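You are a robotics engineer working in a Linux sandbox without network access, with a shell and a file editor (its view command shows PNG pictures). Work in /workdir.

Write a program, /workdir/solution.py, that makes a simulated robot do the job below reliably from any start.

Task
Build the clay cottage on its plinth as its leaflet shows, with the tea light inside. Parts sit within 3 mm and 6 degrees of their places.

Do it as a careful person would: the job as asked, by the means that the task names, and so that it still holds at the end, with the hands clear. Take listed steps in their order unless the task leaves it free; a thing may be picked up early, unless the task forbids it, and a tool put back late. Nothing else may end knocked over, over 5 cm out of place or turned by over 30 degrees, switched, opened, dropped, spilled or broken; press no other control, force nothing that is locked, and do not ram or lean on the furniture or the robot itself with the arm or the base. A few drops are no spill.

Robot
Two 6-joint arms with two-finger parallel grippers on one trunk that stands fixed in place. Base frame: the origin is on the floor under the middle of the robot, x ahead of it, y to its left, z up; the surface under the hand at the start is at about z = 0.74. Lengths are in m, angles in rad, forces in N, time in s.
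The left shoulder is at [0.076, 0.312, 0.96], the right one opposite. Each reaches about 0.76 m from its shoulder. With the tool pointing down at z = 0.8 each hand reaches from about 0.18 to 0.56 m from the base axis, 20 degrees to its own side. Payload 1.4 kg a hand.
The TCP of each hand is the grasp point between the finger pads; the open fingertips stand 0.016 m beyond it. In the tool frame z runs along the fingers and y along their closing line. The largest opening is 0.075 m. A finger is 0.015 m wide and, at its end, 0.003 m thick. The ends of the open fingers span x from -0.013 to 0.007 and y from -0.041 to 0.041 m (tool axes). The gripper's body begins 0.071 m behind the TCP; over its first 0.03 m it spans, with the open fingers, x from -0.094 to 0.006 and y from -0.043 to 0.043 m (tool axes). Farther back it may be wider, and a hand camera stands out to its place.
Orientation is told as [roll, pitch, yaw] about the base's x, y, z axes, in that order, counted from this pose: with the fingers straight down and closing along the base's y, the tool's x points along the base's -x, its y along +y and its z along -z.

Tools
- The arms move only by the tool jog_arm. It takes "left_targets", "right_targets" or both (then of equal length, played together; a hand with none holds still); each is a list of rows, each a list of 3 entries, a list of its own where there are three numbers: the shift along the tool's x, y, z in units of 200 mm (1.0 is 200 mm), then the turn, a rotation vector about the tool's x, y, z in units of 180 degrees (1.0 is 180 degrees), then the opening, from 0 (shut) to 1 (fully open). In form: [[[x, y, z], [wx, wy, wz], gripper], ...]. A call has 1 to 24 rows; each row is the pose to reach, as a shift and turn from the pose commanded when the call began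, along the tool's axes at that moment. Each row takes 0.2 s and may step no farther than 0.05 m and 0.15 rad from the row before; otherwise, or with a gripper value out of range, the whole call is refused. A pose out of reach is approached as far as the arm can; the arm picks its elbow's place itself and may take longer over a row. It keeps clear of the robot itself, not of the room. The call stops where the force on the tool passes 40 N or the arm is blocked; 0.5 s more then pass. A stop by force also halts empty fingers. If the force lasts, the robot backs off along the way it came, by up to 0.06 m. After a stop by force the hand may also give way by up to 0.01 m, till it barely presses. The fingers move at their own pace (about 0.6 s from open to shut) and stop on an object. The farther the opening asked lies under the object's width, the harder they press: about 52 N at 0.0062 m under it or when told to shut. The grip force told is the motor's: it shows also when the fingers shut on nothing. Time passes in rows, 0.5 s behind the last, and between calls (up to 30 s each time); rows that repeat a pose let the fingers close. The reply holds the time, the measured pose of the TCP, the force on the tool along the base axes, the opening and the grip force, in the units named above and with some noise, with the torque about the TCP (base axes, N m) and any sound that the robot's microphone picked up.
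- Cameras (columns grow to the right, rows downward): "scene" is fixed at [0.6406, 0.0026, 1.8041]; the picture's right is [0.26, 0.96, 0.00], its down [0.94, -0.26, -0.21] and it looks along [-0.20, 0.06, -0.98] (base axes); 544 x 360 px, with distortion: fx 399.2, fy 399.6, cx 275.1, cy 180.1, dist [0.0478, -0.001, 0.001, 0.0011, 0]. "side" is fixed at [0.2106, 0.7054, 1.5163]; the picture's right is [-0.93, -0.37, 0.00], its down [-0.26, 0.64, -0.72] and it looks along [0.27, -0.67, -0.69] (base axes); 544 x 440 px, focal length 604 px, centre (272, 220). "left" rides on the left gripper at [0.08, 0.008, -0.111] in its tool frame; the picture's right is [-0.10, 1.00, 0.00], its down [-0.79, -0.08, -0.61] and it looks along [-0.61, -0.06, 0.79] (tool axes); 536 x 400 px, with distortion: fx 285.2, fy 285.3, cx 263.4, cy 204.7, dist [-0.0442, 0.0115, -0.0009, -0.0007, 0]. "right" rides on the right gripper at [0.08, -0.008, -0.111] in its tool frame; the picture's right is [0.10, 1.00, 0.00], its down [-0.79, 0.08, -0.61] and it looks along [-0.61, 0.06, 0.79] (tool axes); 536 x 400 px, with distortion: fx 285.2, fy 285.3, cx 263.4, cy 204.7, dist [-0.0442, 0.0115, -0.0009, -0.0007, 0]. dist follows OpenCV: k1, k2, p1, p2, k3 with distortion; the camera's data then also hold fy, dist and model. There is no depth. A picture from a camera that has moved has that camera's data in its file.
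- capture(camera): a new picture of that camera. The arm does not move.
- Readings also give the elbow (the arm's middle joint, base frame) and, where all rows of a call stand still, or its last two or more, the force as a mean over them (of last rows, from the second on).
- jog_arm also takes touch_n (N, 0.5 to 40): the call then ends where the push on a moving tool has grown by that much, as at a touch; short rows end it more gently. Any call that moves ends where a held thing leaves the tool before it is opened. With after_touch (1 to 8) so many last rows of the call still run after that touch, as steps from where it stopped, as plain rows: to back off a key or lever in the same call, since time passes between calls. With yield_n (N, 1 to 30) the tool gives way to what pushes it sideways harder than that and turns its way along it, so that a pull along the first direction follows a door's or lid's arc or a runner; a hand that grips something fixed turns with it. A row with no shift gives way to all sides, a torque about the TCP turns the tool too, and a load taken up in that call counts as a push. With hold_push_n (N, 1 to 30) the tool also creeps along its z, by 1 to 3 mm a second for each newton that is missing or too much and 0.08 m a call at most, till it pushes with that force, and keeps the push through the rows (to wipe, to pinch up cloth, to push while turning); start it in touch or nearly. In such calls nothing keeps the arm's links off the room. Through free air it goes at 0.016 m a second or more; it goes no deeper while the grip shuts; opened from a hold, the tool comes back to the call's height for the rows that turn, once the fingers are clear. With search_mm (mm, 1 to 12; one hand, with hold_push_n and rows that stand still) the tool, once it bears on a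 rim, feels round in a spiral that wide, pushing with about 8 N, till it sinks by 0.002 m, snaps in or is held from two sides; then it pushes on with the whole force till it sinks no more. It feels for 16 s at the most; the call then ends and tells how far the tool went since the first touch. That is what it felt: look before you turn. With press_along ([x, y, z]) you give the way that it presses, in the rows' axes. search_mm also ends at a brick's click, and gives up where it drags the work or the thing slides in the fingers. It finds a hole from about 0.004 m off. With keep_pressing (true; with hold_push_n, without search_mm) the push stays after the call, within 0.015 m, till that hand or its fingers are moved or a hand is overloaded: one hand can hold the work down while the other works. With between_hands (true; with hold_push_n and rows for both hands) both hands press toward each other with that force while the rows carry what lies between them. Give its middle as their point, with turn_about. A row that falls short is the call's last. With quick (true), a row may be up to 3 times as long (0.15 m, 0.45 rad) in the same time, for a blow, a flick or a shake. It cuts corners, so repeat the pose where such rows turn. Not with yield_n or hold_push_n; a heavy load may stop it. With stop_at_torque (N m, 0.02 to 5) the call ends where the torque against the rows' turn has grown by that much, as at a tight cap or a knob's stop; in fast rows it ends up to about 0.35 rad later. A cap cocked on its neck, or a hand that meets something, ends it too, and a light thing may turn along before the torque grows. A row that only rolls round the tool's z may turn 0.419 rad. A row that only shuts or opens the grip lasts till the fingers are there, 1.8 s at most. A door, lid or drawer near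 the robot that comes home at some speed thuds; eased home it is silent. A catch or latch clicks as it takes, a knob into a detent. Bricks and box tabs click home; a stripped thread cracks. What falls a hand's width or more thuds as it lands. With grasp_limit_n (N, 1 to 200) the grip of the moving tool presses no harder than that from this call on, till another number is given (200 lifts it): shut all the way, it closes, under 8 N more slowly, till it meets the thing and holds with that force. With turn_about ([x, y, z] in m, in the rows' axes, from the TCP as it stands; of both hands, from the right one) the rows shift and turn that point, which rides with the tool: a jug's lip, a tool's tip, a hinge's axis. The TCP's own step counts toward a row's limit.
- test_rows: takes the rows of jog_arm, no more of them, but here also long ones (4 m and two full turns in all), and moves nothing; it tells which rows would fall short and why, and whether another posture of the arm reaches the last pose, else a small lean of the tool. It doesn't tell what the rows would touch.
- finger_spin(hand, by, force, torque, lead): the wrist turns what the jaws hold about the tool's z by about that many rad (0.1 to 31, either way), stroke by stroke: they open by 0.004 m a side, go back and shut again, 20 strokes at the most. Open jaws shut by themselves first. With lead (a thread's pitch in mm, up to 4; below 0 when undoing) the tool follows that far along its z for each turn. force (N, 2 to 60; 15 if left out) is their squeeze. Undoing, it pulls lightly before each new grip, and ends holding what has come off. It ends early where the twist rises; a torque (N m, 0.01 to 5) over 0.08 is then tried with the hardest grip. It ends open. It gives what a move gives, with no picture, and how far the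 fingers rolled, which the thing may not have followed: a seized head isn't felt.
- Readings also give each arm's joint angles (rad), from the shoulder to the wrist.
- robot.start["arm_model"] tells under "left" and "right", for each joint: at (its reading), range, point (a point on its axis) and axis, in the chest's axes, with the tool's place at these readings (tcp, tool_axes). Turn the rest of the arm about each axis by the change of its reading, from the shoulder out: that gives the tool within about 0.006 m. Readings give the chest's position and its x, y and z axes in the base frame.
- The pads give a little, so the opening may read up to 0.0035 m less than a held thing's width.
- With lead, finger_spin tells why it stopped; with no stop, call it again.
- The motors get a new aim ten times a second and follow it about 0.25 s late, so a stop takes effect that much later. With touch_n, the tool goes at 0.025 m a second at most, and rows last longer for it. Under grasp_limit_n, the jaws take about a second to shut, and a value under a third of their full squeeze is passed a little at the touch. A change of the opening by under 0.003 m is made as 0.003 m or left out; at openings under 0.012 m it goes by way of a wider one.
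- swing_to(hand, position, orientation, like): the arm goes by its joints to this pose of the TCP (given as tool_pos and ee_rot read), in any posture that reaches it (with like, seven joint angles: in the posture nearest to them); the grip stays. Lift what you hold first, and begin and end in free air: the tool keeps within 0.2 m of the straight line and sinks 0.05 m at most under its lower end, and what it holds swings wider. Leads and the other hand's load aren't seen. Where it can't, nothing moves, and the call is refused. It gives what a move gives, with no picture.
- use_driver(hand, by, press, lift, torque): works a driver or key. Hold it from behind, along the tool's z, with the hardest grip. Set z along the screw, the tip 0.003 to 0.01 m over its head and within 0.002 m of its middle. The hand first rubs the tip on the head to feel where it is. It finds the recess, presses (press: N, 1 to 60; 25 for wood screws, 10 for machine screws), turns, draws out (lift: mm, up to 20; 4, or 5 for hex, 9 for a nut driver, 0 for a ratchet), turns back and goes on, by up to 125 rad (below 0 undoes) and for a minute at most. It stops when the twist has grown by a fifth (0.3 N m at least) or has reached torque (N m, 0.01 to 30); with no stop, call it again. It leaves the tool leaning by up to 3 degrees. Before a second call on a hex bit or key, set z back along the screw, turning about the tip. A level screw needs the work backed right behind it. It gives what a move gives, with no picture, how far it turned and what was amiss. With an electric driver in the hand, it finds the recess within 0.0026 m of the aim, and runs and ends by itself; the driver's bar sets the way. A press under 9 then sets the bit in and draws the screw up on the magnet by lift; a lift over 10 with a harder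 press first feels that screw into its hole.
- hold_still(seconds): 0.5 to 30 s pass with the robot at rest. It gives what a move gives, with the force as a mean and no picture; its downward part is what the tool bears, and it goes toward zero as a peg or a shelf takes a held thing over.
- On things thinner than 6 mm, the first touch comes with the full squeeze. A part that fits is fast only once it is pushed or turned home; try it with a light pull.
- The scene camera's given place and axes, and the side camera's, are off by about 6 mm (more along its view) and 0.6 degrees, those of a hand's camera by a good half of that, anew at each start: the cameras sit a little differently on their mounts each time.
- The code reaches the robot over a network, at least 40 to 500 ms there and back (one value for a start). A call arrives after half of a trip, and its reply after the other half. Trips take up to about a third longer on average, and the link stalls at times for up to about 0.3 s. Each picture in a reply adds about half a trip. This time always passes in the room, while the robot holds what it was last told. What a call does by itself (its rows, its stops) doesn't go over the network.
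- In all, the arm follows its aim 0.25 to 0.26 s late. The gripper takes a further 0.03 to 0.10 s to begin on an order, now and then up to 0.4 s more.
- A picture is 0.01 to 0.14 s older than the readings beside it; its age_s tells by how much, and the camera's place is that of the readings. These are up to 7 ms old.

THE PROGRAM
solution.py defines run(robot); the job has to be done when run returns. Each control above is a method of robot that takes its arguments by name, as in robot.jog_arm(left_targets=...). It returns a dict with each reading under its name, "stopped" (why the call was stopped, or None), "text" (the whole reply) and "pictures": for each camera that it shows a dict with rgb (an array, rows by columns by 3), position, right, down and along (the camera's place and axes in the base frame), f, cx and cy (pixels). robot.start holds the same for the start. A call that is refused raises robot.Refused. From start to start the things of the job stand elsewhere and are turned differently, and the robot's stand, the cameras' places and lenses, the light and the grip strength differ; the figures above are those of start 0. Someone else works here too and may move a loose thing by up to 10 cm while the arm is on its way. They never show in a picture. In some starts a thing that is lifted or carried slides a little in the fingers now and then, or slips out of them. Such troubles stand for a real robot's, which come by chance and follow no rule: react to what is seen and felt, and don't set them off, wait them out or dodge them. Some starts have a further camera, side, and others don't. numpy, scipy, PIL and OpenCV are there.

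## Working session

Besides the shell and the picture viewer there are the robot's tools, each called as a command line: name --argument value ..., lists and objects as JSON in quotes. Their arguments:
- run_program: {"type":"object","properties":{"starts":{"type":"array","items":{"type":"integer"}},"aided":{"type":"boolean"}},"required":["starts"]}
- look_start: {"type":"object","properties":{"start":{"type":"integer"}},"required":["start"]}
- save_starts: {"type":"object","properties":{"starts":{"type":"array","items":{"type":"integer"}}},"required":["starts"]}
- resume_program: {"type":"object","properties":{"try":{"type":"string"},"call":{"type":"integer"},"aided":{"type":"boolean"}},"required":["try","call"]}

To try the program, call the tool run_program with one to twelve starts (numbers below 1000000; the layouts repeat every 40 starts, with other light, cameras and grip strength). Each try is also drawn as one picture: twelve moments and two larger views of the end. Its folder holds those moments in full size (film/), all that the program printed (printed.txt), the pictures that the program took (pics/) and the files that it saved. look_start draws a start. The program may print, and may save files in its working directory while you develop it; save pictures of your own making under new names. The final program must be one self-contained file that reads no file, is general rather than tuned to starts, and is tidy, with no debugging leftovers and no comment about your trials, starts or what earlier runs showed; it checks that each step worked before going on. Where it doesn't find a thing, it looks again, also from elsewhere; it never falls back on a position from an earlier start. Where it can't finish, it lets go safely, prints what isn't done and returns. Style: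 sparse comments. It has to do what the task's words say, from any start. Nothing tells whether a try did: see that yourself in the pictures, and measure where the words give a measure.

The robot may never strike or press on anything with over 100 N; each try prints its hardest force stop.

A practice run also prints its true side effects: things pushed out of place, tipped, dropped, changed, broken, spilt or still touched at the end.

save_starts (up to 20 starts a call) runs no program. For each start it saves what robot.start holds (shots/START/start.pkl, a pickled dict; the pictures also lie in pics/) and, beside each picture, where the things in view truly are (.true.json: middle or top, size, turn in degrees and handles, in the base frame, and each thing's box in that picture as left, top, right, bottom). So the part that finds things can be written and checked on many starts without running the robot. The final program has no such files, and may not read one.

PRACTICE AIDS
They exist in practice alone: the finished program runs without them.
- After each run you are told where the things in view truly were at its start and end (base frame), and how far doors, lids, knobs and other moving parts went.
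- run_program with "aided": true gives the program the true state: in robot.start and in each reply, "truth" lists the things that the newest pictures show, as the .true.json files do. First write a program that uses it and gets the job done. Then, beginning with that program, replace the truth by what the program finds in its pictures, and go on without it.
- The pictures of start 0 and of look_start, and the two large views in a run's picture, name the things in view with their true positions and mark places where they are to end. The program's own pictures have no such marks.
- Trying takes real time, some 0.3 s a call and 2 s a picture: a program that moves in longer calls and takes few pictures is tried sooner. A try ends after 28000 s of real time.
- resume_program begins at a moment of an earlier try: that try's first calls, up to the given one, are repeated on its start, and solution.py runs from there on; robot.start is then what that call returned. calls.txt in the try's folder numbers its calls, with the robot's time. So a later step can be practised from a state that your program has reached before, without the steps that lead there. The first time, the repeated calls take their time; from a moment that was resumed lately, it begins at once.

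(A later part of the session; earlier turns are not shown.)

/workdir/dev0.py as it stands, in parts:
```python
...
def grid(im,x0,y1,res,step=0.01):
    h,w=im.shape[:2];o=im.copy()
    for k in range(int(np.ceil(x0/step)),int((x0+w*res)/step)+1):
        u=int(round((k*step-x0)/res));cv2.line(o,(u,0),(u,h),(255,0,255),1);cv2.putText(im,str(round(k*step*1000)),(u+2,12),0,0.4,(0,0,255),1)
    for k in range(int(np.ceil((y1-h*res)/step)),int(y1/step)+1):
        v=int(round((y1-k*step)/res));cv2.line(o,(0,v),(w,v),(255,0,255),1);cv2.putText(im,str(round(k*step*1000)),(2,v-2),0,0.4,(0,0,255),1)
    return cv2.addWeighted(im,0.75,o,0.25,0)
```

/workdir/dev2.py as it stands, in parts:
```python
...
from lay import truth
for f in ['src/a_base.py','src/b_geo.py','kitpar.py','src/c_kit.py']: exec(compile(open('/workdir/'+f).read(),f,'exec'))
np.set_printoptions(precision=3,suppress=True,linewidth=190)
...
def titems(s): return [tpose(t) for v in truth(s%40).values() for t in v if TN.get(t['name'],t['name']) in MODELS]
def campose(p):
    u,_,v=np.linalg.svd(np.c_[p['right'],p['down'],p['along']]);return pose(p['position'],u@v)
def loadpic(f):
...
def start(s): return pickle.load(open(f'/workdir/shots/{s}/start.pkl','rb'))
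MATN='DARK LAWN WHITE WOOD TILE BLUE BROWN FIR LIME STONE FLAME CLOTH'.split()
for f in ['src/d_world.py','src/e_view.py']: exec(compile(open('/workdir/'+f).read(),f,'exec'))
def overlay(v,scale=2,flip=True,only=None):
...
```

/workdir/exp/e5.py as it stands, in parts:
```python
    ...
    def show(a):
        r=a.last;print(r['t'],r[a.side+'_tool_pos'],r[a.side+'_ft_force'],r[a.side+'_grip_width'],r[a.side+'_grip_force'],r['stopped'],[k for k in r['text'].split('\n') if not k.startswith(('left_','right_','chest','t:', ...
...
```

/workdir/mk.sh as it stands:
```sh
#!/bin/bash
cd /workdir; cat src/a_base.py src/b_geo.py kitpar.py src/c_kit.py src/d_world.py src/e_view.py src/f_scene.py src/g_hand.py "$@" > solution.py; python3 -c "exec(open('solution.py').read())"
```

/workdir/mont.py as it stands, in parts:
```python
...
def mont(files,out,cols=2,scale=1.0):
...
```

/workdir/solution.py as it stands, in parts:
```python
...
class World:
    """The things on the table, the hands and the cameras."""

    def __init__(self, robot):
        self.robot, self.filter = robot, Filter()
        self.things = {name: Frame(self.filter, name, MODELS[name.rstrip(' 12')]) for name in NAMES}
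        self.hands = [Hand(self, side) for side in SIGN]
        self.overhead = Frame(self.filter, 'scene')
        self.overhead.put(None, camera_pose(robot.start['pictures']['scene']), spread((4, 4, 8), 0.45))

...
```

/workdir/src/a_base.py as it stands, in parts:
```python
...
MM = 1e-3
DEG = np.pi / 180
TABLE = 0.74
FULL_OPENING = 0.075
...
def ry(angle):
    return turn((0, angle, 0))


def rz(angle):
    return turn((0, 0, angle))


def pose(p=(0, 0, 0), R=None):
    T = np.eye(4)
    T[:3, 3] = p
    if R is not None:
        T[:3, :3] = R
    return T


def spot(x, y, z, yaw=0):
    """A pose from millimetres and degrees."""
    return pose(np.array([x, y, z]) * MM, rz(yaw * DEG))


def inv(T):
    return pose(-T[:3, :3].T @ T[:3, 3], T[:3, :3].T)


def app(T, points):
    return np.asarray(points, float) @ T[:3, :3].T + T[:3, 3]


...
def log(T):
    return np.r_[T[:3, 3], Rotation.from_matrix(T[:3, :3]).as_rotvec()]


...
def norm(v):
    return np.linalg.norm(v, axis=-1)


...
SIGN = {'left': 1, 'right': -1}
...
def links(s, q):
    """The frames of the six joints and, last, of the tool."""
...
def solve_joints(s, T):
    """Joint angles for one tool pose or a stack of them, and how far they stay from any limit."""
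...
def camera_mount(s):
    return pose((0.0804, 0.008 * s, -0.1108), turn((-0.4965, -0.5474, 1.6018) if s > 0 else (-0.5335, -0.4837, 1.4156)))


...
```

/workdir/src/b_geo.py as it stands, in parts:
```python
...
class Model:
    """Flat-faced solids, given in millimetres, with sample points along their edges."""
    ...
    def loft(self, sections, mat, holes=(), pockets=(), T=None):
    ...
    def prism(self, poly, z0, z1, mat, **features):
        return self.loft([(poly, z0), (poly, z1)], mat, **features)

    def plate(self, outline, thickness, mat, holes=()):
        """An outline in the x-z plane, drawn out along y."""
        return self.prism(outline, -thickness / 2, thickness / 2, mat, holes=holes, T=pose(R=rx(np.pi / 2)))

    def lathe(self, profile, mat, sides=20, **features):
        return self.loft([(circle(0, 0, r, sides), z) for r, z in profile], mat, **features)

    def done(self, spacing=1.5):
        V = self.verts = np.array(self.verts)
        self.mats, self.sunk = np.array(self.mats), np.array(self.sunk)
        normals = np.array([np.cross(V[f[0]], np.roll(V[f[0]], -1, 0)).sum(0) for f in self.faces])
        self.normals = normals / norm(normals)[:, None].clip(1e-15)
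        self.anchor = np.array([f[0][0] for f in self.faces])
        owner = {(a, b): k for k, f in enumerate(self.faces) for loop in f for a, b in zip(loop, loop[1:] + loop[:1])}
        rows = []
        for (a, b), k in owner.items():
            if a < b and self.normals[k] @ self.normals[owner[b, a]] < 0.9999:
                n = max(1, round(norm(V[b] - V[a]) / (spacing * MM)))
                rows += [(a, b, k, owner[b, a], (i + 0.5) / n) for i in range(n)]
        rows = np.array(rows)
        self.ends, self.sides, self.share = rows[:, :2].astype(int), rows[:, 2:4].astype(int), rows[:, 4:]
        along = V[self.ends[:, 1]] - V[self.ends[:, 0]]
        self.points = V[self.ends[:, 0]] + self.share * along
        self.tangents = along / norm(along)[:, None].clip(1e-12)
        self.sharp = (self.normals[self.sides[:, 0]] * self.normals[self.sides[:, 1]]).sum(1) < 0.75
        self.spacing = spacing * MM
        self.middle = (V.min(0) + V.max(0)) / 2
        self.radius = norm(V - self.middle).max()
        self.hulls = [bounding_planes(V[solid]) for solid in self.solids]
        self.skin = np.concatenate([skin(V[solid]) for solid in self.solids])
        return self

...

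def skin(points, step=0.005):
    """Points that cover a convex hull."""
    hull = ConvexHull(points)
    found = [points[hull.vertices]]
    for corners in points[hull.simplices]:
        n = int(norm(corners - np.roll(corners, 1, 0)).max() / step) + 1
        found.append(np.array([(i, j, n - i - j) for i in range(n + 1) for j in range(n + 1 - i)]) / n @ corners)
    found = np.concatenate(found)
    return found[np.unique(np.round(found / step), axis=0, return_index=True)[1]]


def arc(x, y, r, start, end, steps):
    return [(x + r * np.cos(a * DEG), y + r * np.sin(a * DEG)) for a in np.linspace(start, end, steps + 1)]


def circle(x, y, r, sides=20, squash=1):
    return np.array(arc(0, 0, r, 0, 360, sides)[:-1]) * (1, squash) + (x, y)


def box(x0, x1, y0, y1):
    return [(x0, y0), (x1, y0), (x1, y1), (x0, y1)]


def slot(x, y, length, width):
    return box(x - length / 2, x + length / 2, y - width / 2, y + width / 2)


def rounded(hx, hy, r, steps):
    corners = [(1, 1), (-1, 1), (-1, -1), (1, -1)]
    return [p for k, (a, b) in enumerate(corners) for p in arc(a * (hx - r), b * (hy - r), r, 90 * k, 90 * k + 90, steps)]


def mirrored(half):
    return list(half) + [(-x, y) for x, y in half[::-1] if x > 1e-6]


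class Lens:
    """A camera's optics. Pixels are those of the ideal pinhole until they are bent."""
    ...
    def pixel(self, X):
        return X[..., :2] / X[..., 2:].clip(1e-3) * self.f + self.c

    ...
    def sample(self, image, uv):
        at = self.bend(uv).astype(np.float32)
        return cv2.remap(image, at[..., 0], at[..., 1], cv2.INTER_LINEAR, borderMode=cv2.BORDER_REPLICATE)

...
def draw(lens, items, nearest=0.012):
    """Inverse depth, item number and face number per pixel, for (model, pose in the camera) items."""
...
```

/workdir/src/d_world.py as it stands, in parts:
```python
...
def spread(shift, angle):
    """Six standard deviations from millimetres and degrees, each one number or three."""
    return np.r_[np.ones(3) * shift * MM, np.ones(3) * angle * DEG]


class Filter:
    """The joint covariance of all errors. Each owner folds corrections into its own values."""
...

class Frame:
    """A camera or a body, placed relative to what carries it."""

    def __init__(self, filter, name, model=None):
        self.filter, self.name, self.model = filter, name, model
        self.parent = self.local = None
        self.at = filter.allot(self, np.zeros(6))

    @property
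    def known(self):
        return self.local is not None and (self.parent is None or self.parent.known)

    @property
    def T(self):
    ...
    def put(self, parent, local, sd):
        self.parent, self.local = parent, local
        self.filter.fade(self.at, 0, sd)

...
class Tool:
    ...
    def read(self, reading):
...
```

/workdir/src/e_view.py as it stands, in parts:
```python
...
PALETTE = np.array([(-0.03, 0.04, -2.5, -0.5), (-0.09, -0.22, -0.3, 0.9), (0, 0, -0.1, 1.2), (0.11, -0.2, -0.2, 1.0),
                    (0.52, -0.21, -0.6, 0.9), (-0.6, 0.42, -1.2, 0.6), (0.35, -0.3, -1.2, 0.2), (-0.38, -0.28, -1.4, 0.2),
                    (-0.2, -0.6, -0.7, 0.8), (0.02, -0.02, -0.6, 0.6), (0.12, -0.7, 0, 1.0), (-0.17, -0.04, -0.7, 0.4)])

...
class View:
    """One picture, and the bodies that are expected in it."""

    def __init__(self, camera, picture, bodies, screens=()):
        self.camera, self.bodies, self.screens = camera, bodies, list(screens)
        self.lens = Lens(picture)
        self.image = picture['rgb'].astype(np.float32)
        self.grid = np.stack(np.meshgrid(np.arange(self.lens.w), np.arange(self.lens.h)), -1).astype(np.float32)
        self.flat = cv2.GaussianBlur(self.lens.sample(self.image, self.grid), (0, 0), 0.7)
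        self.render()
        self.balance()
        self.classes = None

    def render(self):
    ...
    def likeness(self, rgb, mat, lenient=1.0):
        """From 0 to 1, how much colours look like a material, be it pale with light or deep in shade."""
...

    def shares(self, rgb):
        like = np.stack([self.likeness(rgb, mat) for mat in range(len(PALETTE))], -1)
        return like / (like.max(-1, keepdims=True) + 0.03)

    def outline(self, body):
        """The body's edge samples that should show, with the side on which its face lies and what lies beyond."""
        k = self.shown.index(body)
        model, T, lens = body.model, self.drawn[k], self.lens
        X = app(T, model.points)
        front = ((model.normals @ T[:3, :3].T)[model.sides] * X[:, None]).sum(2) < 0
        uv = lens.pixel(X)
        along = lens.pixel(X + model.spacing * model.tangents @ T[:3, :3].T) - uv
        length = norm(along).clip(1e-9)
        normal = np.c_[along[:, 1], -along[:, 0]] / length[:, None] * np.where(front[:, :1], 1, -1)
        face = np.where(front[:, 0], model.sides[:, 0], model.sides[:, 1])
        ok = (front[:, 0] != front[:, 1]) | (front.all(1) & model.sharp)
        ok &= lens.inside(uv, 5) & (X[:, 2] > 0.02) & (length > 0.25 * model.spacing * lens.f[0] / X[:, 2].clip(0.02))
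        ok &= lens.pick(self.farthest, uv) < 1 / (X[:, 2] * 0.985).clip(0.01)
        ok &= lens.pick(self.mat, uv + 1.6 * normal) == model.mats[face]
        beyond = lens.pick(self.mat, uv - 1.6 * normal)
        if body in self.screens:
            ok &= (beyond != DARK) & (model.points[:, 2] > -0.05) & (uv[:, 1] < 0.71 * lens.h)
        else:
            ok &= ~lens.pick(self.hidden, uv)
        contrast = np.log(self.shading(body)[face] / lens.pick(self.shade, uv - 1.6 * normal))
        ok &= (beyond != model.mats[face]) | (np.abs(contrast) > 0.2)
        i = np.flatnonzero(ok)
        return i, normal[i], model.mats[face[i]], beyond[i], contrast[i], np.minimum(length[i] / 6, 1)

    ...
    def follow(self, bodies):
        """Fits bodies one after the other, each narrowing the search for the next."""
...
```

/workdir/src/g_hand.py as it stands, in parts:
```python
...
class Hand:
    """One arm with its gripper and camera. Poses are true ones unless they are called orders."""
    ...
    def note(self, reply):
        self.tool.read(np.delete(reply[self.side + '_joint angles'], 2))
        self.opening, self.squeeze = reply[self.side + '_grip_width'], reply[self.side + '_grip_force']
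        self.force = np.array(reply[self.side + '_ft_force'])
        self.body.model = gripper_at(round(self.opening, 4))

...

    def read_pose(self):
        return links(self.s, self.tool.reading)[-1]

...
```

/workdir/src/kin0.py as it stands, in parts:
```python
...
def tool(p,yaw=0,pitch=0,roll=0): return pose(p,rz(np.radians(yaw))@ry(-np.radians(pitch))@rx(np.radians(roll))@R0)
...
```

View /workdir/v/a.png

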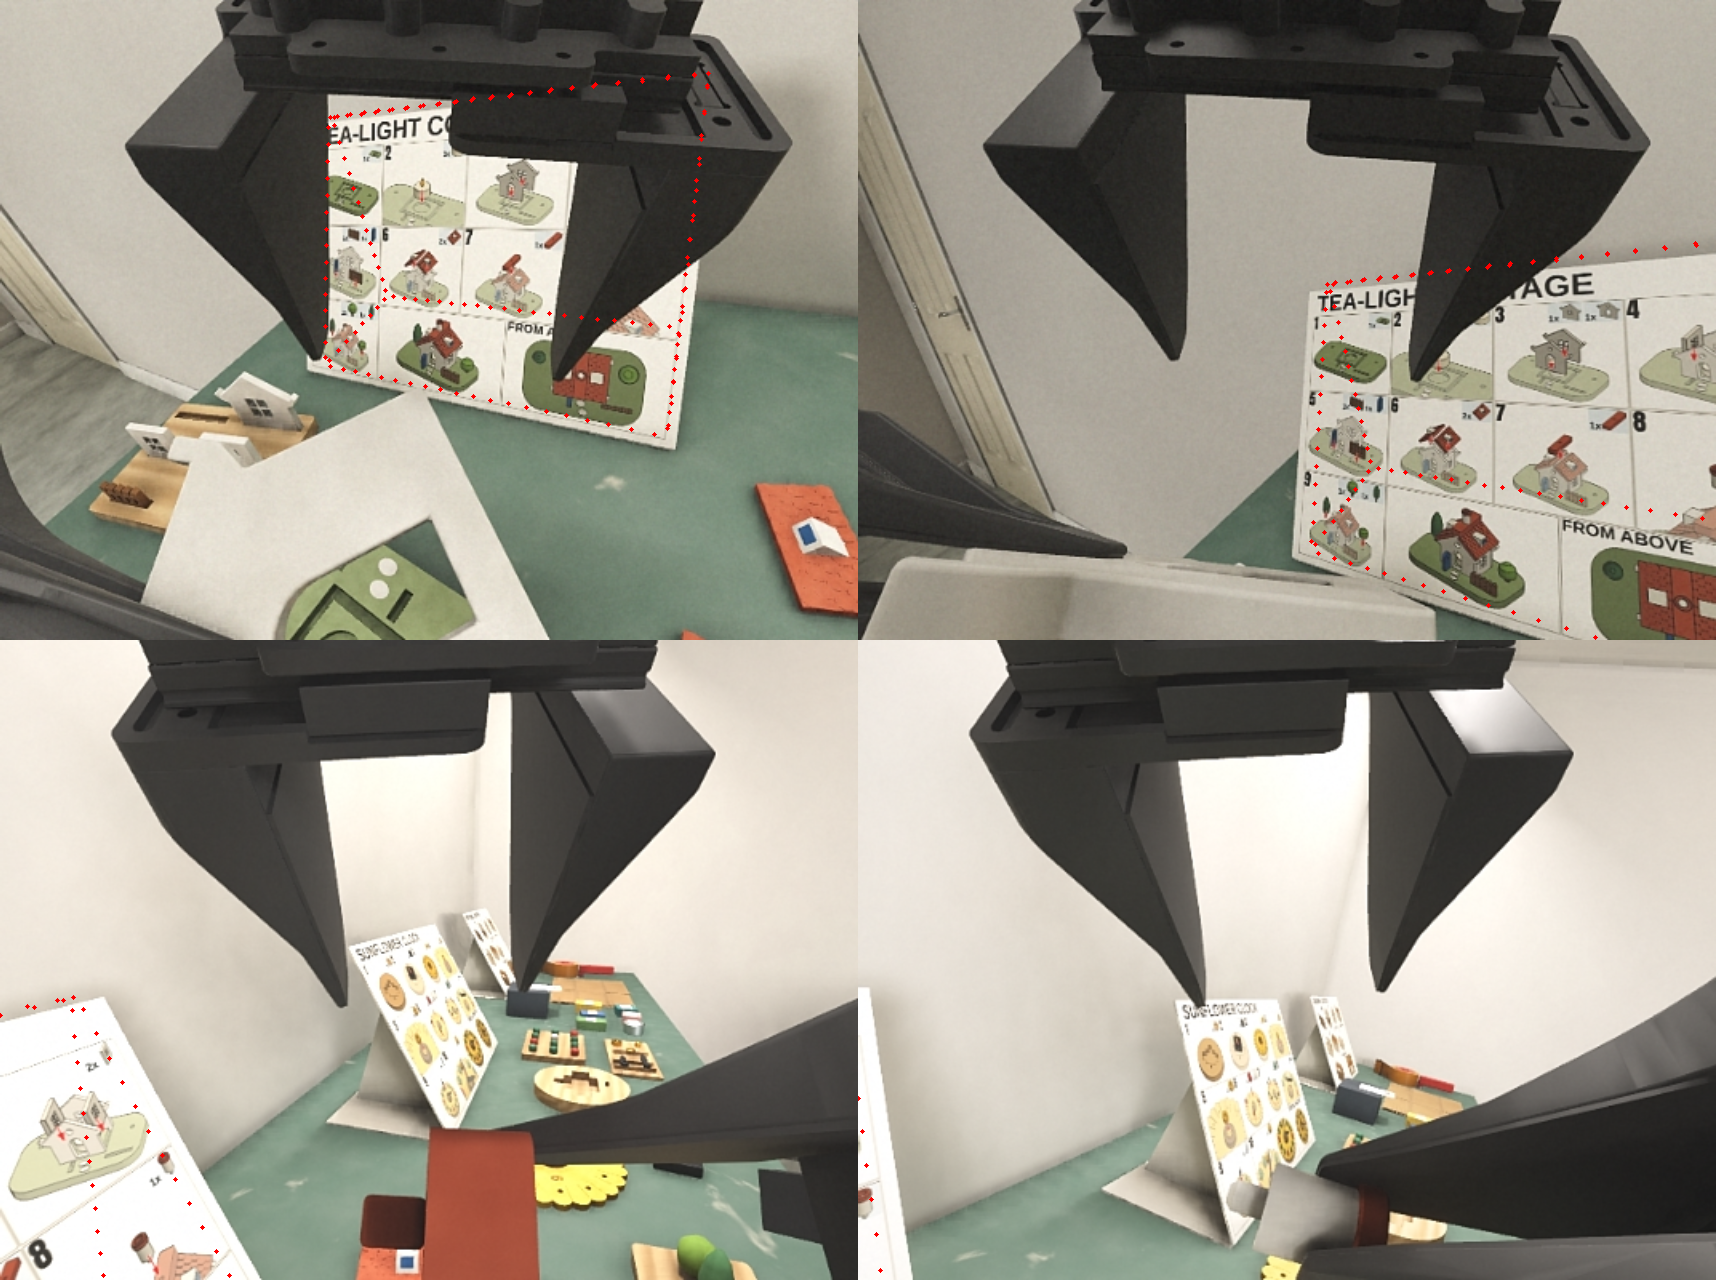

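```bash
cd /workdir; cp src/c_kit.py old/c_kit_v1.py; cat > src/c_kit.py <<'E'


# ---------------------------------------------------------------- the robot and the kit

DARK, LAWN, WHITE, WOOD, TILE, BLUE, BROWN, FIR, LIME, STONE, FLAME, CREAM, CLOTH = range(13)


def gripper():
    rows = [(-68, -92, 4, 25), (-51, -92, 4, 24.5), (-47.4, -64.3, 4.18, 22.25), (-12.1, -28.55, 0.57, 7.5), (14.3, -5.75, -0.11, 2.79)]
    model = Model()
    for s in 1, -1:
        model.loft([(box(far, 6.05, s * (inner + 37.5), s * (outer + 37.5)), z) for z, far, inner, outer in rows], DARK)
    return model.prism(box(-94, 6, -36, 36), -100, -60, DARK).done(2)


@functools.lru_cache(maxsize=None)
def gripper_at(opening):
    """The fingers at an opening, which is given in tenths of a millimetre."""
    model = copy.copy(GRIPPER)
    shift = (FULL_OPENING - opening * MM / 10) / 2
    for name in 'verts', 'points', 'skin':
        points = getattr(GRIPPER, name).copy()
        points[:, 1] -= np.sign(points[:, 1]) * (np.abs(points[:, 1]) > 0.037) * shift
        setattr(model, name, points)
    sides = [np.sign(GRIPPER.verts[solid, 1].sum().round(6)) for solid in GRIPPER.solids]
    model.hulls = [planes + np.outer(planes[:, 1], (0, 0, 0, side * shift)) for planes, side in zip(GRIPPER.hulls, sides)]
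    return model


def blocks(*sides):
    model = Model()
    for x0, x1, y0, y1, z0, z1 in sides:
        model.prism(box(x0, x1, y0, y1), z0, z1, DARK)
    return model.done(100, 14)


def plinth():
    pockets = [(slot(0, 12, 76.8, 74), 8, slot(0, 12, 59.2, 56.4), [(circle(0, 12, 19.6, 32), 5)]),
               (slot(-16.5, -39.5, 7.8, 22.8), 8), (slot(66, -38, 52.8, 7.8), 8),
               (circle(-80, 34, 4.4, 14), 10), (circle(80, 27, 4.4, 14), 10)]
    model = Model().prism(rounded(108, 68, 40, 6), -14, 0, LAWN, pockets=pockets)
    for x, y in (4, -40.3), (9, -56.3):
        model.prism(circle(x, y, 8.25, 20, 0.73), -0.1, 0.15, WHITE)
    return model.done(2.5)


def board(hx, hy):
    return Model().prism(rounded(hx, hy, 6, 3), -14.5, 0, WOOD).done(3)


def panes(z, size, bar):
    return [slot(a * (size + bar) / 2, z + b * (size + bar) / 2, size, size) for a in (-1, 1) for b in (-1, 1)]


def gable(holes):
    outline = mirrored([(38, 0), (38, 45), (46, 48), (52.4, 56), (47.6, 59.3), (44.3, 55), (0, 86)])
    return Model().plate(outline, 8, WHITE, holes).done()


def fence():
    top = [(x + dx, z) for x in (22, 11, 0, -11, -22) for dx, z in [(4, 24.7), (4, 30), (0, 34), (-4, 30), (-4, 24.7)]]
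    return Model().plate([(-26, 0), (26, 0)] + top, 7, BROWN, [slot(x, 16, 3, 9) for x in (-16.5, -5.5, 5.5, 16.5)]).done()


def roof():
    model = Model().prism(box(-24.2, 24.2, -44, 44), 1, 8.2, TILE).prism(box(-17, 13, -26, 26), 0, 1, TILE)
    return model.plate([(-15.1, 8.2), (11.8, 8.2), (3.8, 22.4)], 20, WHITE).done()


def ridge():
    model = Model().prism(rounded(11, 44, 2.5, 2), 9, 21.2, TILE, pockets=[(circle(0, 0, 3.3, 14), 8)])
    return model.prism(box(-2.9, 2.9, -26.4, 26.4), 0, 9, TILE).done()


def on_peg(radius, length, mat):
    return Model().lathe([(radius - 1, 0), (radius, 1.2), (radius, length)], mat, 12)


GRIPPER = gripper()
WRIST = blocks((-96, 7, -48, 48, -100, -66), (-100, -8, -40, 40, -210, -100), (-8, 66, -14, 14, -120, -104), (63, 103, -27, 27, -135, -95))
LIMBS = {1: blocks((-40, 40, -45, 45, -40, 300)), 2: blocks((-95, 30, -40, 40, -35, 270)), 3: blocks((-35, 35, -42, 42, -35, 100))}
STAND = blocks((-100, 130, -420, 420, 800, 900), (0, 120, 240, 360, 900, 1030), (0, 120, -360, -240, 900, 1030))

MODELS = {
    'plinth': plinth(),
    'slotted board': board(98, 73),
    'peg board': board(95, 50),
    'leaflet': Model().plate([(0, 0), (160, 0), (146, 262), (140, 265)], 420, WHITE).done(8, 20),
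    'tea light': Model().lathe([(19, 0), (19, 16.5)], CREAM, 32).lathe([(1.5, 16.5), (4.3, 25.4), (0.6, 35.6)], FLAME, 10).done(),
    'doorway gable': gable([[(-10.3, 10), (10.3, 10)] + arc(0, 38.9, 10.3, 0, 180, 8), circle(0, 64.8, 5.5, 14)]),
    'window gable': gable(panes(40.3, 11.8, 3)),
    'wall': Model().plate(box(-28, 28, 0, 55), 8, WHITE, panes(32.5, 10, 2.5)).done(),
    'fence': fence(),
    'door': Model().plate([(-11, 0), (11, 0)] + arc(0, 34, 11, 0, 180, 10), 7, BLUE, [circle(0, 34, 3.4, 12)]).done(),
    'roof': roof(),
    'ridge': ridge(),
    'chimney': on_peg(3.1, 8.2, STONE).lathe([(8.6, 8.2), (8.6, 27)], STONE).lathe([(9.5, 27), (9.5, 32)], TILE, holes=[circle(0, 0, 5.1)]).done(),
    'poplar': on_peg(4, 16, BROWN).lathe([(7, 16), (12, 23), (12.4, 45), (11.3, 52), (8.7, 62), (2.8, 72)], FIR).done(),
    'round tree': on_peg(4, 13.5, BROWN).lathe([(10, 13.5), (15.8, 20), (16.2, 31.5), (15.3, 36.7), (6.4, 44)], LIME, 24).done(),
}

# Where the boards hold their parts.
STORE = {
    'slotted board': {'doorway gable': spot(-52, 55, -9), 'window gable': spot(52, 55, -9), 'wall 1': spot(-52, 0, -9),
                      'wall 2': spot(52, 0, -9), 'fence': spot(-52, -55, -9), 'door': spot(52, -55, -9)},
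    'peg board': {'ridge': spot(-66.6, 0, -9), 'chimney': spot(-19.5, 0, -8), 'poplar': spot(25, 0, -10.5), 'round tree': spot(70, 0, -10)},
}

# The leaflet's steps, with each part's possible places on the plinth.
SLOPE = spot(0, 0, 78) @ pose(R=ry(35 * DEG)) @ spot(29.8, 0, -1)
PLACES = {
    'tea light': [spot(0, 12, -5)],
    'doorway gable': [spot(0, -20.6, -8)],
    'window gable': [spot(0, 44.6, -8)],
    'wall': [spot(x, 12, -8, 90) for x in (-34, 34)],
    'fence': [spot(66, -38, -8)],
    'door': [spot(-16.5, -39.5, -8, 90)],
    'roof': [spot(0, 12, 0, yaw) @ SLOPE for yaw in (0, 180)],
    'ridge': [spot(0, 12, 71.8)],
    'chimney': [spot(0, 12, 84.8)],
    'poplar': [spot(-80, 34, -10)],
    'round tree': [spot(80, 27, -10)],
}
STEPS = [('tea light',), ('doorway gable', 'window gable'), ('wall 1', 'wall 2'), ('fence', 'door'),
         ('roof 1', 'roof 2'), ('ridge',), ('chimney',), ('poplar', 'round tree')]
PARTS = [name for step in STEPS for name in step]
ROUND = 'tea light', 'chimney', 'poplar', 'round tree'
E
python3 - <<'E'
s=open('/workdir/src/b_geo.py').read()
s=s.replace("def done(self, spacing=1.5):","def done(self, spacing=1.5, grain=4):").replace("skin(V[solid]) for solid","skin(V[solid], grain * MM) for solid").replace("def skin(points, step=0.005):","def skin(points, step):")
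open('/workdir/src/b_geo.py','w').write(s)
s=open('/workdir/src/e_view.py').read()
s=s.replace("(0.02, -0.02, -0.6, 0.6), (0.12, -0.7, 0, 1.0), (-0.17","(0.03, -0.04, -0.7, 0.6), (0.22, -0.55, -0.3, 1.0), (-0.01, -0.06, -0.4, 1.2), (-0.17").replace("(0.35, -0.3, -1.2, 0.2)","(0.3, -0.26, -1.2, 0.3)").replace("(-0.6, 0.42,","(-0.5, 0.4,").replace("(0.52, -0.21,","(0.55, -0.22,").replace("(-0.38, -0.28,","(-0.36, -0.29,")
open('/workdir/src/e_view.py','w').write(s)
for f in ('dev2.py','mk.sh'):
    s=open('/workdir/'+f).read().replace("'kitpar.py',","").replace(" kitpar.py","").replace("FLAME CLOTH","FLAME CREAM CLOTH");open('/workdir/'+f,'w').write(s)
E
cat > t.py <<'E'
exec(open('dev2.py').read())
class Fix:
    known=True
    def __init__(s,name,T,model=None): s.name,s.T,s.model=name,T,model
ims=[]
for s in (0,5,36,19):
    S=start(s)
    for cam in ('scene','side'):
        if cam not in S['pictures']: continue
        p=S['pictures'][cam];lens=Lens(p);C=inv(campose(p));items=[]
        for side,q in SIGN.items():
            F=links(q,np.delete(S[side+'_joint angles'],2));items+=[(m,C@F[j]) for j,m in LIMBS.items()]+[(WRIST,C@F[-1]),(gripper_at(750),C@F[-1])]
        items.append((STAND,C))
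        near,item,face=draw(lens,items);im=lens.sample(p['rgb'],np.stack(np.meshgrid(np.arange(lens.w),np.arange(lens.h)),-1).astype(np.float32))[...,::-1].copy()
        e=cv2.dilate(item,np.ones((2,2)))!=item;im[e]=(0,255,255);ims.append(im)
mont(ims[:6],'v/a.png',3)
E
python3 t.py
```

```text
(no output)
```

View /workdir/v/a.png

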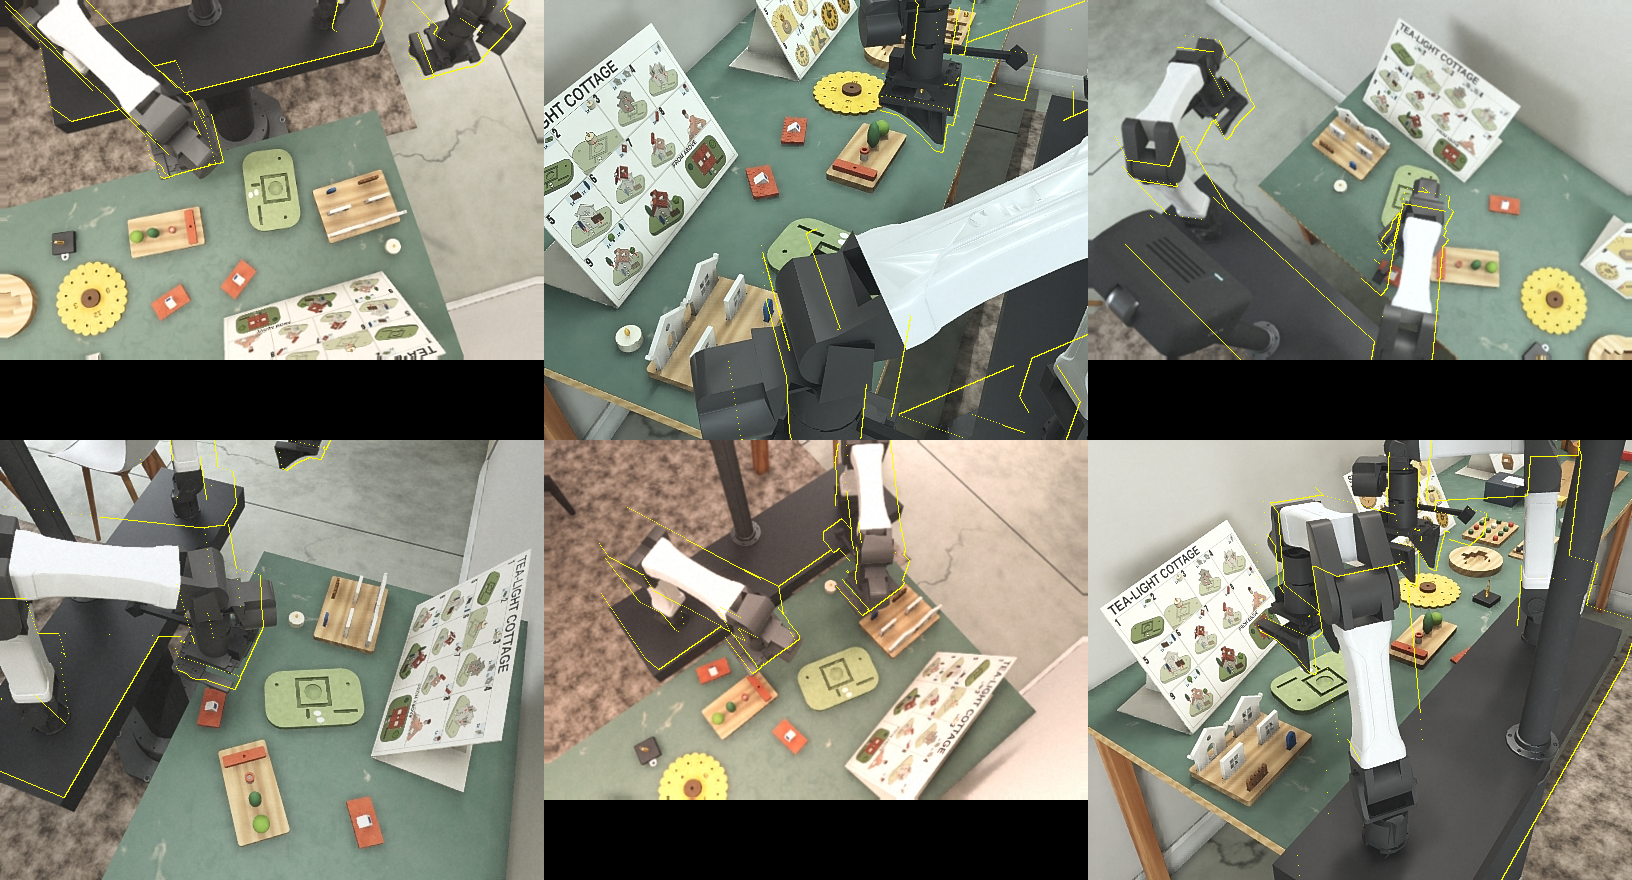

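```bash
cd /workdir; python3 - <<'E'
s=open('src/e_view.py').read()
s=s.replace('''    def __init__(self, camera, picture, bodies, screens=()):
        self.camera, self.bodies, self.screens = camera, bodies, list(screens)
''','''    def __init__(self, camera, picture, bodies, screens):
        self.camera, self.bodies, self.screens = camera, bodies, screens
''').replace("        self.classes = None\n","")
a=s.index("    def shares(");b=s.index("    def outline(")
s=s[:a]+s[b:]
s+='''
    def table_top(self):
        """The outline of the table, as far as the picture shows it."""
        cloth = np.uint8(self.likeness(self.flat, CLOTH) > 0.4)
        _, labels, stats, _ = cv2.connectedComponentsWithStats(cv2.morphologyEx(cloth, cv2.MORPH_OPEN, np.ones((3, 3))))
        areas = stats[1:, cv2.CC_STAT_AREA]
        rows, columns = np.nonzero(np.isin(labels, 1 + np.flatnonzero(areas > 0.08 * areas.max())))
        points = self.ground(np.c_[columns, rows], TABLE)[:, :2]
        points = points[norm(points) < 1.3]
        return points[ConvexHull(points).vertices]

    def over(self, outline):
        """The pixels in which the inside of an outline on the table would show."""
        equations = ConvexHull(outline).equations
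        coarse = (self.ground(self.grid[::2, ::2], TABLE)[..., :2] @ equations[:, :2].T + equations[:, 2]).max(-1) < 0
        return cv2.resize(np.uint8(coarse), None, fx=2, fy=2, interpolation=cv2.INTER_NEAREST)[:self.lens.h, :self.lens.w] > 0

    def search(self, group, attitudes, unseen, floor):
        """Tries a group of models in each attitude on each patch of its main colour. Returns the best score and pose."""
        model = group[0][0]
        main, pad = model.mats[0], 300
        mats = {mat for member, _ in group for mat in member.mats}
        like = {mat: self.likeness(self.flat, mat, 1.15 if mat == main else 1.6) for mat in mats}
        patches = cv2.morphologyEx(np.uint8((like[main] > 0.4) & ~unseen), cv2.MORPH_CLOSE, np.ones((3, 3)))
        level = np.log(self.flat.max(-1) + 8)
        like['sunk'] = ((cv2.dilate(level, np.ones((7, 7))) - level) / 0.5).clip(0, 1)
        like = {mat: np.pad(np.float32(np.where(unseen, 0.4, image)), pad, constant_values=0.4) for mat, image in like.items()}
        _, _, stats, centres = cv2.connectedComponentsWithStats(patches)
        to_camera, best = inv(self.camera.T), (0.0, None)
        for (_, _, width, height, area), centre in zip(stats[1:], centres[1:]):
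            ground = floor(self.ground(centre, TABLE + 0.015))
            size = model.radius * self.lens.f[0] / app(to_camera, self.ground(centre, ground))[2]
            if not max(0.2 * size ** 2, 12) < area < 12 * size ** 2:
                continue
            reach = int(min(0.5 * size + 0.5 * max(max(width, height) - 2 * size, 0) + 3, 90))
            for R in attitudes:
                verts = model.verts @ R.T
                lift = ground - verts[:, 2].min()
                middle = pose(R=R) @ pose(model.middle * (1, 1, 0))
                middle[2, 3] = verts[:, 2].mean()
                T = pose(self.ground(centre, lift + middle[2, 3]) - middle[:3, 3], R)
                score, shift = self.correlate([(m, to_camera @ T @ local) for m, local in group], like, pad, reach)
                if score > best[0]:
                    uv = self.lens.pixel(app(to_camera, T[:3, 3]))
                    best = score, pose(self.ground(uv + shift, T[2, 3]), R)
        return best

    def correlate(self, items, like, pad, reach):
        """The best shift of a drawing on the maps of likeness, and its score."""
        _, item, face = draw(self.lens, items)
        x, y, w, h = cv2.boundingRect(np.uint8(item >= 0))
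        if w * h < 9:
            return 0.0, None
        rim = int(np.clip(0.06 * max(w, h), 3, 12))
        item, face = (np.pad(image[y:y + h, x:x + w], rim, constant_values=-1) for image in (item, face))
        mat, sunk = np.full(item.shape, -1), np.zeros(item.shape, bool)
        for k, (model, _) in enumerate(items):
            mat[item == k], sunk[item == k] = model.mats[face[item == k]], model.sunk[face[item == k]]
        masks = {key: sunk if key == 'sunk' else (mat == key) & ~sunk for key in like}
        window = np.s_[y + pad - rim - reach:y + pad + h + rim + reach, x + pad - rim - reach:x + pad + w + rim + reach]

        def mean(key, mask):
            return cv2.matchTemplate(like[key][window], np.float32(mask), cv2.TM_CCORR) / max(mask.sum(), 1)

        weights = {key: np.sqrt(mask.sum()) * (0.4 if key == 'sunk' else 1) for key, mask in masks.items() if mask.sum() > 3}
        score = sum(weight * mean(key, masks[key]) for key, weight in weights.items()) / max(sum(weights.values()), 1)
        ring = (cv2.dilate(np.uint8(item >= 0), np.ones((2 * rim + 1,) * 2)) > 0) & (item < 0)
        _, top, _, at = cv2.minMaxLoc(np.float32(score - 0.6 * mean(items[0][0].mats[0], ring)))
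        return top, np.array(at) - reach

    def clutter(self, unseen):
        """Blocks for whatever else stands on the table; dark and white things are taken for tall ones."""
        other = np.uint8((self.likeness(self.flat, CLOTH, 1.6) < 0.15) & ~unseen)
        count, labels = cv2.connectedComponents(cv2.morphologyEx(other, cv2.MORPH_OPEN, np.ones((5, 5))))
        found = []
        for k in range(1, count):
            rows, columns = np.nonzero(labels == k)
            points = np.float32(self.ground(np.c_[columns, rows], TABLE)[:, :2] / MM)
            outline = cv2.approxPolyDP(cv2.convexHull(points), 3, True)[:, 0]
            if len(outline) > 2 and cv2.contourArea(outline) > 900:
                dark, white = (np.mean(self.likeness(self.flat[rows, columns], mat, 1.3) > 0.4) for mat in (DARK, WHITE))
                found.append(Model().prism(outline, TABLE / MM, TABLE / MM + (75 if max(dark, white) > 0.3 else 35), CLOTH).done(100, 20))
        return found
'''
open('src/e_view.py','w').write(s)
s=open('src/d_world.py').read()
s=s.replace('''class Frame:
    """A camera or a body, placed relative to what carries it."""

    def __init__(self, filter, name, model=None):
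        self.filter, self.name, self.model = filter, name, model
''','''class Block:
    """A solid whose place is taken as given."""
    known = True

    def __init__(self, model, T):
        self.model, self.T = model, T


class Frame:
    """A camera or a body, placed relative to what carries it."""

    def __init__(self, filter, name, model=None):
        self.filter, self.name, self.model = filter, name, model
        self.kind = name.rstrip(' 12')
''')
open('src/d_world.py','w').write(s)
s=open('src/g_hand.py').read()
s=s.replace("gripper_at(round(self.opening, 4))","gripper_at(round(self.opening * 1e4))")
s=s.replace('''    def read_pose(self):''','''    def limbs(self):
        return [Block(model, self.tool.joints[j]) for j, model in LIMBS.items()]

    def read_pose(self):''')
open('src/g_hand.py','w').write(s)
E
cat > src/f_scene.py <<'E'


# ---------------------------------------------------------------- the table

def camera_pose(picture):
    u, _, v = np.linalg.svd(np.c_[picture['right'], picture['down'], picture['along']])
    return pose(picture['position'], u @ v)


def headings(step, first=0, last=360):
    return [rz(angle * DEG) for angle in np.arange(first, last, step)]


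class World:
    """The things on the table, the hands and the cameras."""

    def __init__(self, robot):
        self.robot, self.filter = robot, Filter()
        self.things = {name: Frame(self.filter, name, MODELS[name.rstrip(' 12')]) for name in ['plinth', *STORE, *PARTS]}
        self.plinth = self.things['plinth']
        self.hands = [Hand(self, side) for side in SIGN]
        self.overhead = Frame(self.filter, 'scene')
        self.overhead.put(None, camera_pose(robot.start['pictures']['scene']), spread((4, 4, 8), 0.45))
        self.top, self.leaflets, self.clutter = None, [], []

    def __getitem__(self, name):
        return self.things[name]

    def view(self, hand=None):
        camera = hand.camera if hand else self.overhead
        picture = self.robot.capture(camera=camera.name)['pictures'][camera.name]
        screens = [Block(STAND, np.eye(4))]
        for h in self.hands:
            if h is hand:
                h.tool.read(solve_joints(h.s, camera_pose(picture) @ inv(camera_mount(h.s)))[0])
            screens += [h.body] if h is hand else [h.body, Block(WRIST, h.T), *h.limbs()]
        return View(camera, picture, [*self.things.values(), *self.leaflets], screens)

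    def floor(self, point):
        """The height of whatever a loose part would lie on there."""
        for thing in self.things.values():
            if thing.known and thing.name not in PARTS and np.all(np.abs(app(inv(thing.T), point)[:2]) < thing.model.verts.max(0)[:2]):
                return thing.T[2, 3]
        return TABLE

    def unseen(self, view, see_through=()):
        """The pixels that lie off the table, or are taken by what is known."""
        view.render()
        taken = np.isin(view.item, [k for k, body in enumerate(view.shown) if body not in see_through])
        return (cv2.dilate(np.uint8(taken), np.ones((5, 5))) > 0) | (cv2.dilate(np.uint8(view.over(self.top)), np.ones((7, 7))) == 0)

    def survey(self):
        """Learns from above where the table ends, and what stands on it."""
        view = self.view()
        self.top = view.table_top()
        for _ in range(2):
            score, T = view.search([(MODELS['leaflet'], np.eye(4))], headings(3, -30, 31), self.unseen(view), lambda point: TABLE)
            print('leaflet', score)
            if score > 0.3:
                self.leaflets.append(Block(MODELS['leaflet'], T))
                view.bodies.append(self.leaflets[-1])
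        for name in 'plinth', *STORE, 'tea light', 'roof 1', 'roof 2':
            self.spot(view, self[name])
        self.clutter = [Block(model, np.eye(4)) for model in view.clutter(self.unseen(view))]
        return view

    def spot(self, view, thing):
        """Searches a picture for a thing that stands upright on the table."""
        thing.local = None
        group = [(thing.model, np.eye(4))] + [(self[name].model, local) for name, local in STORE.get(thing.name, {}).items()]
        score, T = view.search(group, headings(360 if thing.kind in ROUND else 7.5), self.unseen(view), lambda point: TABLE)
        print(thing.name, score)
        if score < 0.35:
            return False
        thing.put(None, T, spread((8, 8, 1), (0.2, 0.2, 5)))
        for name, local in STORE.get(thing.name, {}).items():
            self[name].put(thing, local, spread((0.7, 0.7, 0.4), (1.5, 0.5, 0.7)))
        view.render()
        view.follow([thing])
        return True
E
cat >> dev2.py <<'E'
for f in ['src/f_scene.py','src/g_hand.py']: exec(compile(open('/workdir/'+f).read(),f,'exec'))
class Still:
    def __init__(s,n): s.start=start(n)
    def capture(s,camera): return {'pictures':{camera:s.start['pictures'][camera]}}
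E
cat > t.py <<'E'
exec(open('dev2.py').read())
import io,contextlib
ims=[]
for s in eval(sys.argv[1]):
    t0=time.time();W=World(Still(s));o=io.StringIO()
    with contextlib.redirect_stdout(o): v=W.survey()
    sc=[float(l.split()[-1]) for l in o.getvalue().splitlines()];it=titems(s);out=[]
    for n in ('plinth','slotted board','peg board','tea light','roof 1','roof 2'):
        b=W[n]
        if not b.known: out.append('  ----  ');continue
        e=min([(norm(T[:2,3]-b.T[:2,3])*1e3,abs(log(inv(T)@b.T)[5])*57.3*(n!='tea light')) for k,T in it if k==b.kind],default=(-1,-1));out.append('%3.0f/%-3.0f%s'%(*e,'!' if e[0]>25 or e[1]>6 else ' '))
    print(s,np.round(sc,2),*out,'%.1fs'%(time.time()-t0),len(W.clutter))
    v.bodies+=W.clutter;v.render();im=np.uint8(v.flat[...,::-1]).copy();im[cv2.dilate(v.item,np.ones((2,2)))!=v.item]=(255,0,255)
    cv2.polylines(im,[np.int32(v.lens.pixel(app(inv(v.camera.T),np.c_[W.top,np.full(len(W.top),TABLE)])))],True,(0,255,255));cv2.putText(im,str(s),(5,20),0,0.7,(0,0,255),2);ims.append(im)
mont(ims[:12],'v/a.png',3)
E
python3 t.py 'range(12)'
```

```text
0 [0.34 0.36 0.72 0.78 0.76 0.49 0.77 0.74]   3/1      2/0      4/0    958/0  !   4/0      6/1    10.9s 4
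1 [0.43 0.36 0.72 0.77 0.74 0.47 0.76 0.75]  12/0     12/0     11/0     10/0     12/0     13/0    8.7s 0
2 [0.31 0.32 0.74 0.76 0.69 0.38 0.74 0.74]  18/1     17/1     18/1    555/0  !  16/1     18/0    12.7s 2
3 [0.42 0.2  0.75 0.8  0.77 0.62 0.74 0.73]   6/0     -1/-1     7/0      6/0      5/0      6/0    6.8s 2
4 [0.29 0.29 0.55 0.77 0.67 0.52 0.69 0.44]  13/0     13/0     15/0     13/0     16/0    204/89 ! 6.8s 3
5 [0.33 0.38 0.38 0.78 0.65 0.58 0.73 0.34]  13/0     14/0     10/1     11/0     12/0      ----   10.3s 4
6 [0.38 0.31 0.45 0.52 0.83 0.48 0.78 0.76]  22/0     21/0     21/0     22/0     21/0     21/1    10.0s 2
7 [0.43 0.28 0.62 0.83 0.8  0.63 0.75 0.44]   7/0      8/0      5/0     10/0      5/0      6/179! 8.0s 2
8 [0.34 0.3  0.63 0.79 0.61 0.64 0.73 0.44]  16/0     17/1     16/1     17/0     15/0     17/0    10.2s 5
9 [0.33 0.31 0.7  0.76 0.81 0.43 0.73 0.71]  16/0     -1/-1    -1/-1    17/0     18/179!  17/1    10.3s 5
10 [0.38 0.31 0.69 0.77 0.76 0.43 0.71 0.68]  12/1     -1/-1    -1/-1   698/0  !  10/180!  10/1    12.7s 6
11 [0.19 0.19 0.75 0.38 0.32 0.72 0.73 0.72]  20/1    512/3  !   ----    23/0     20/1     16/1    10.7s 7
```

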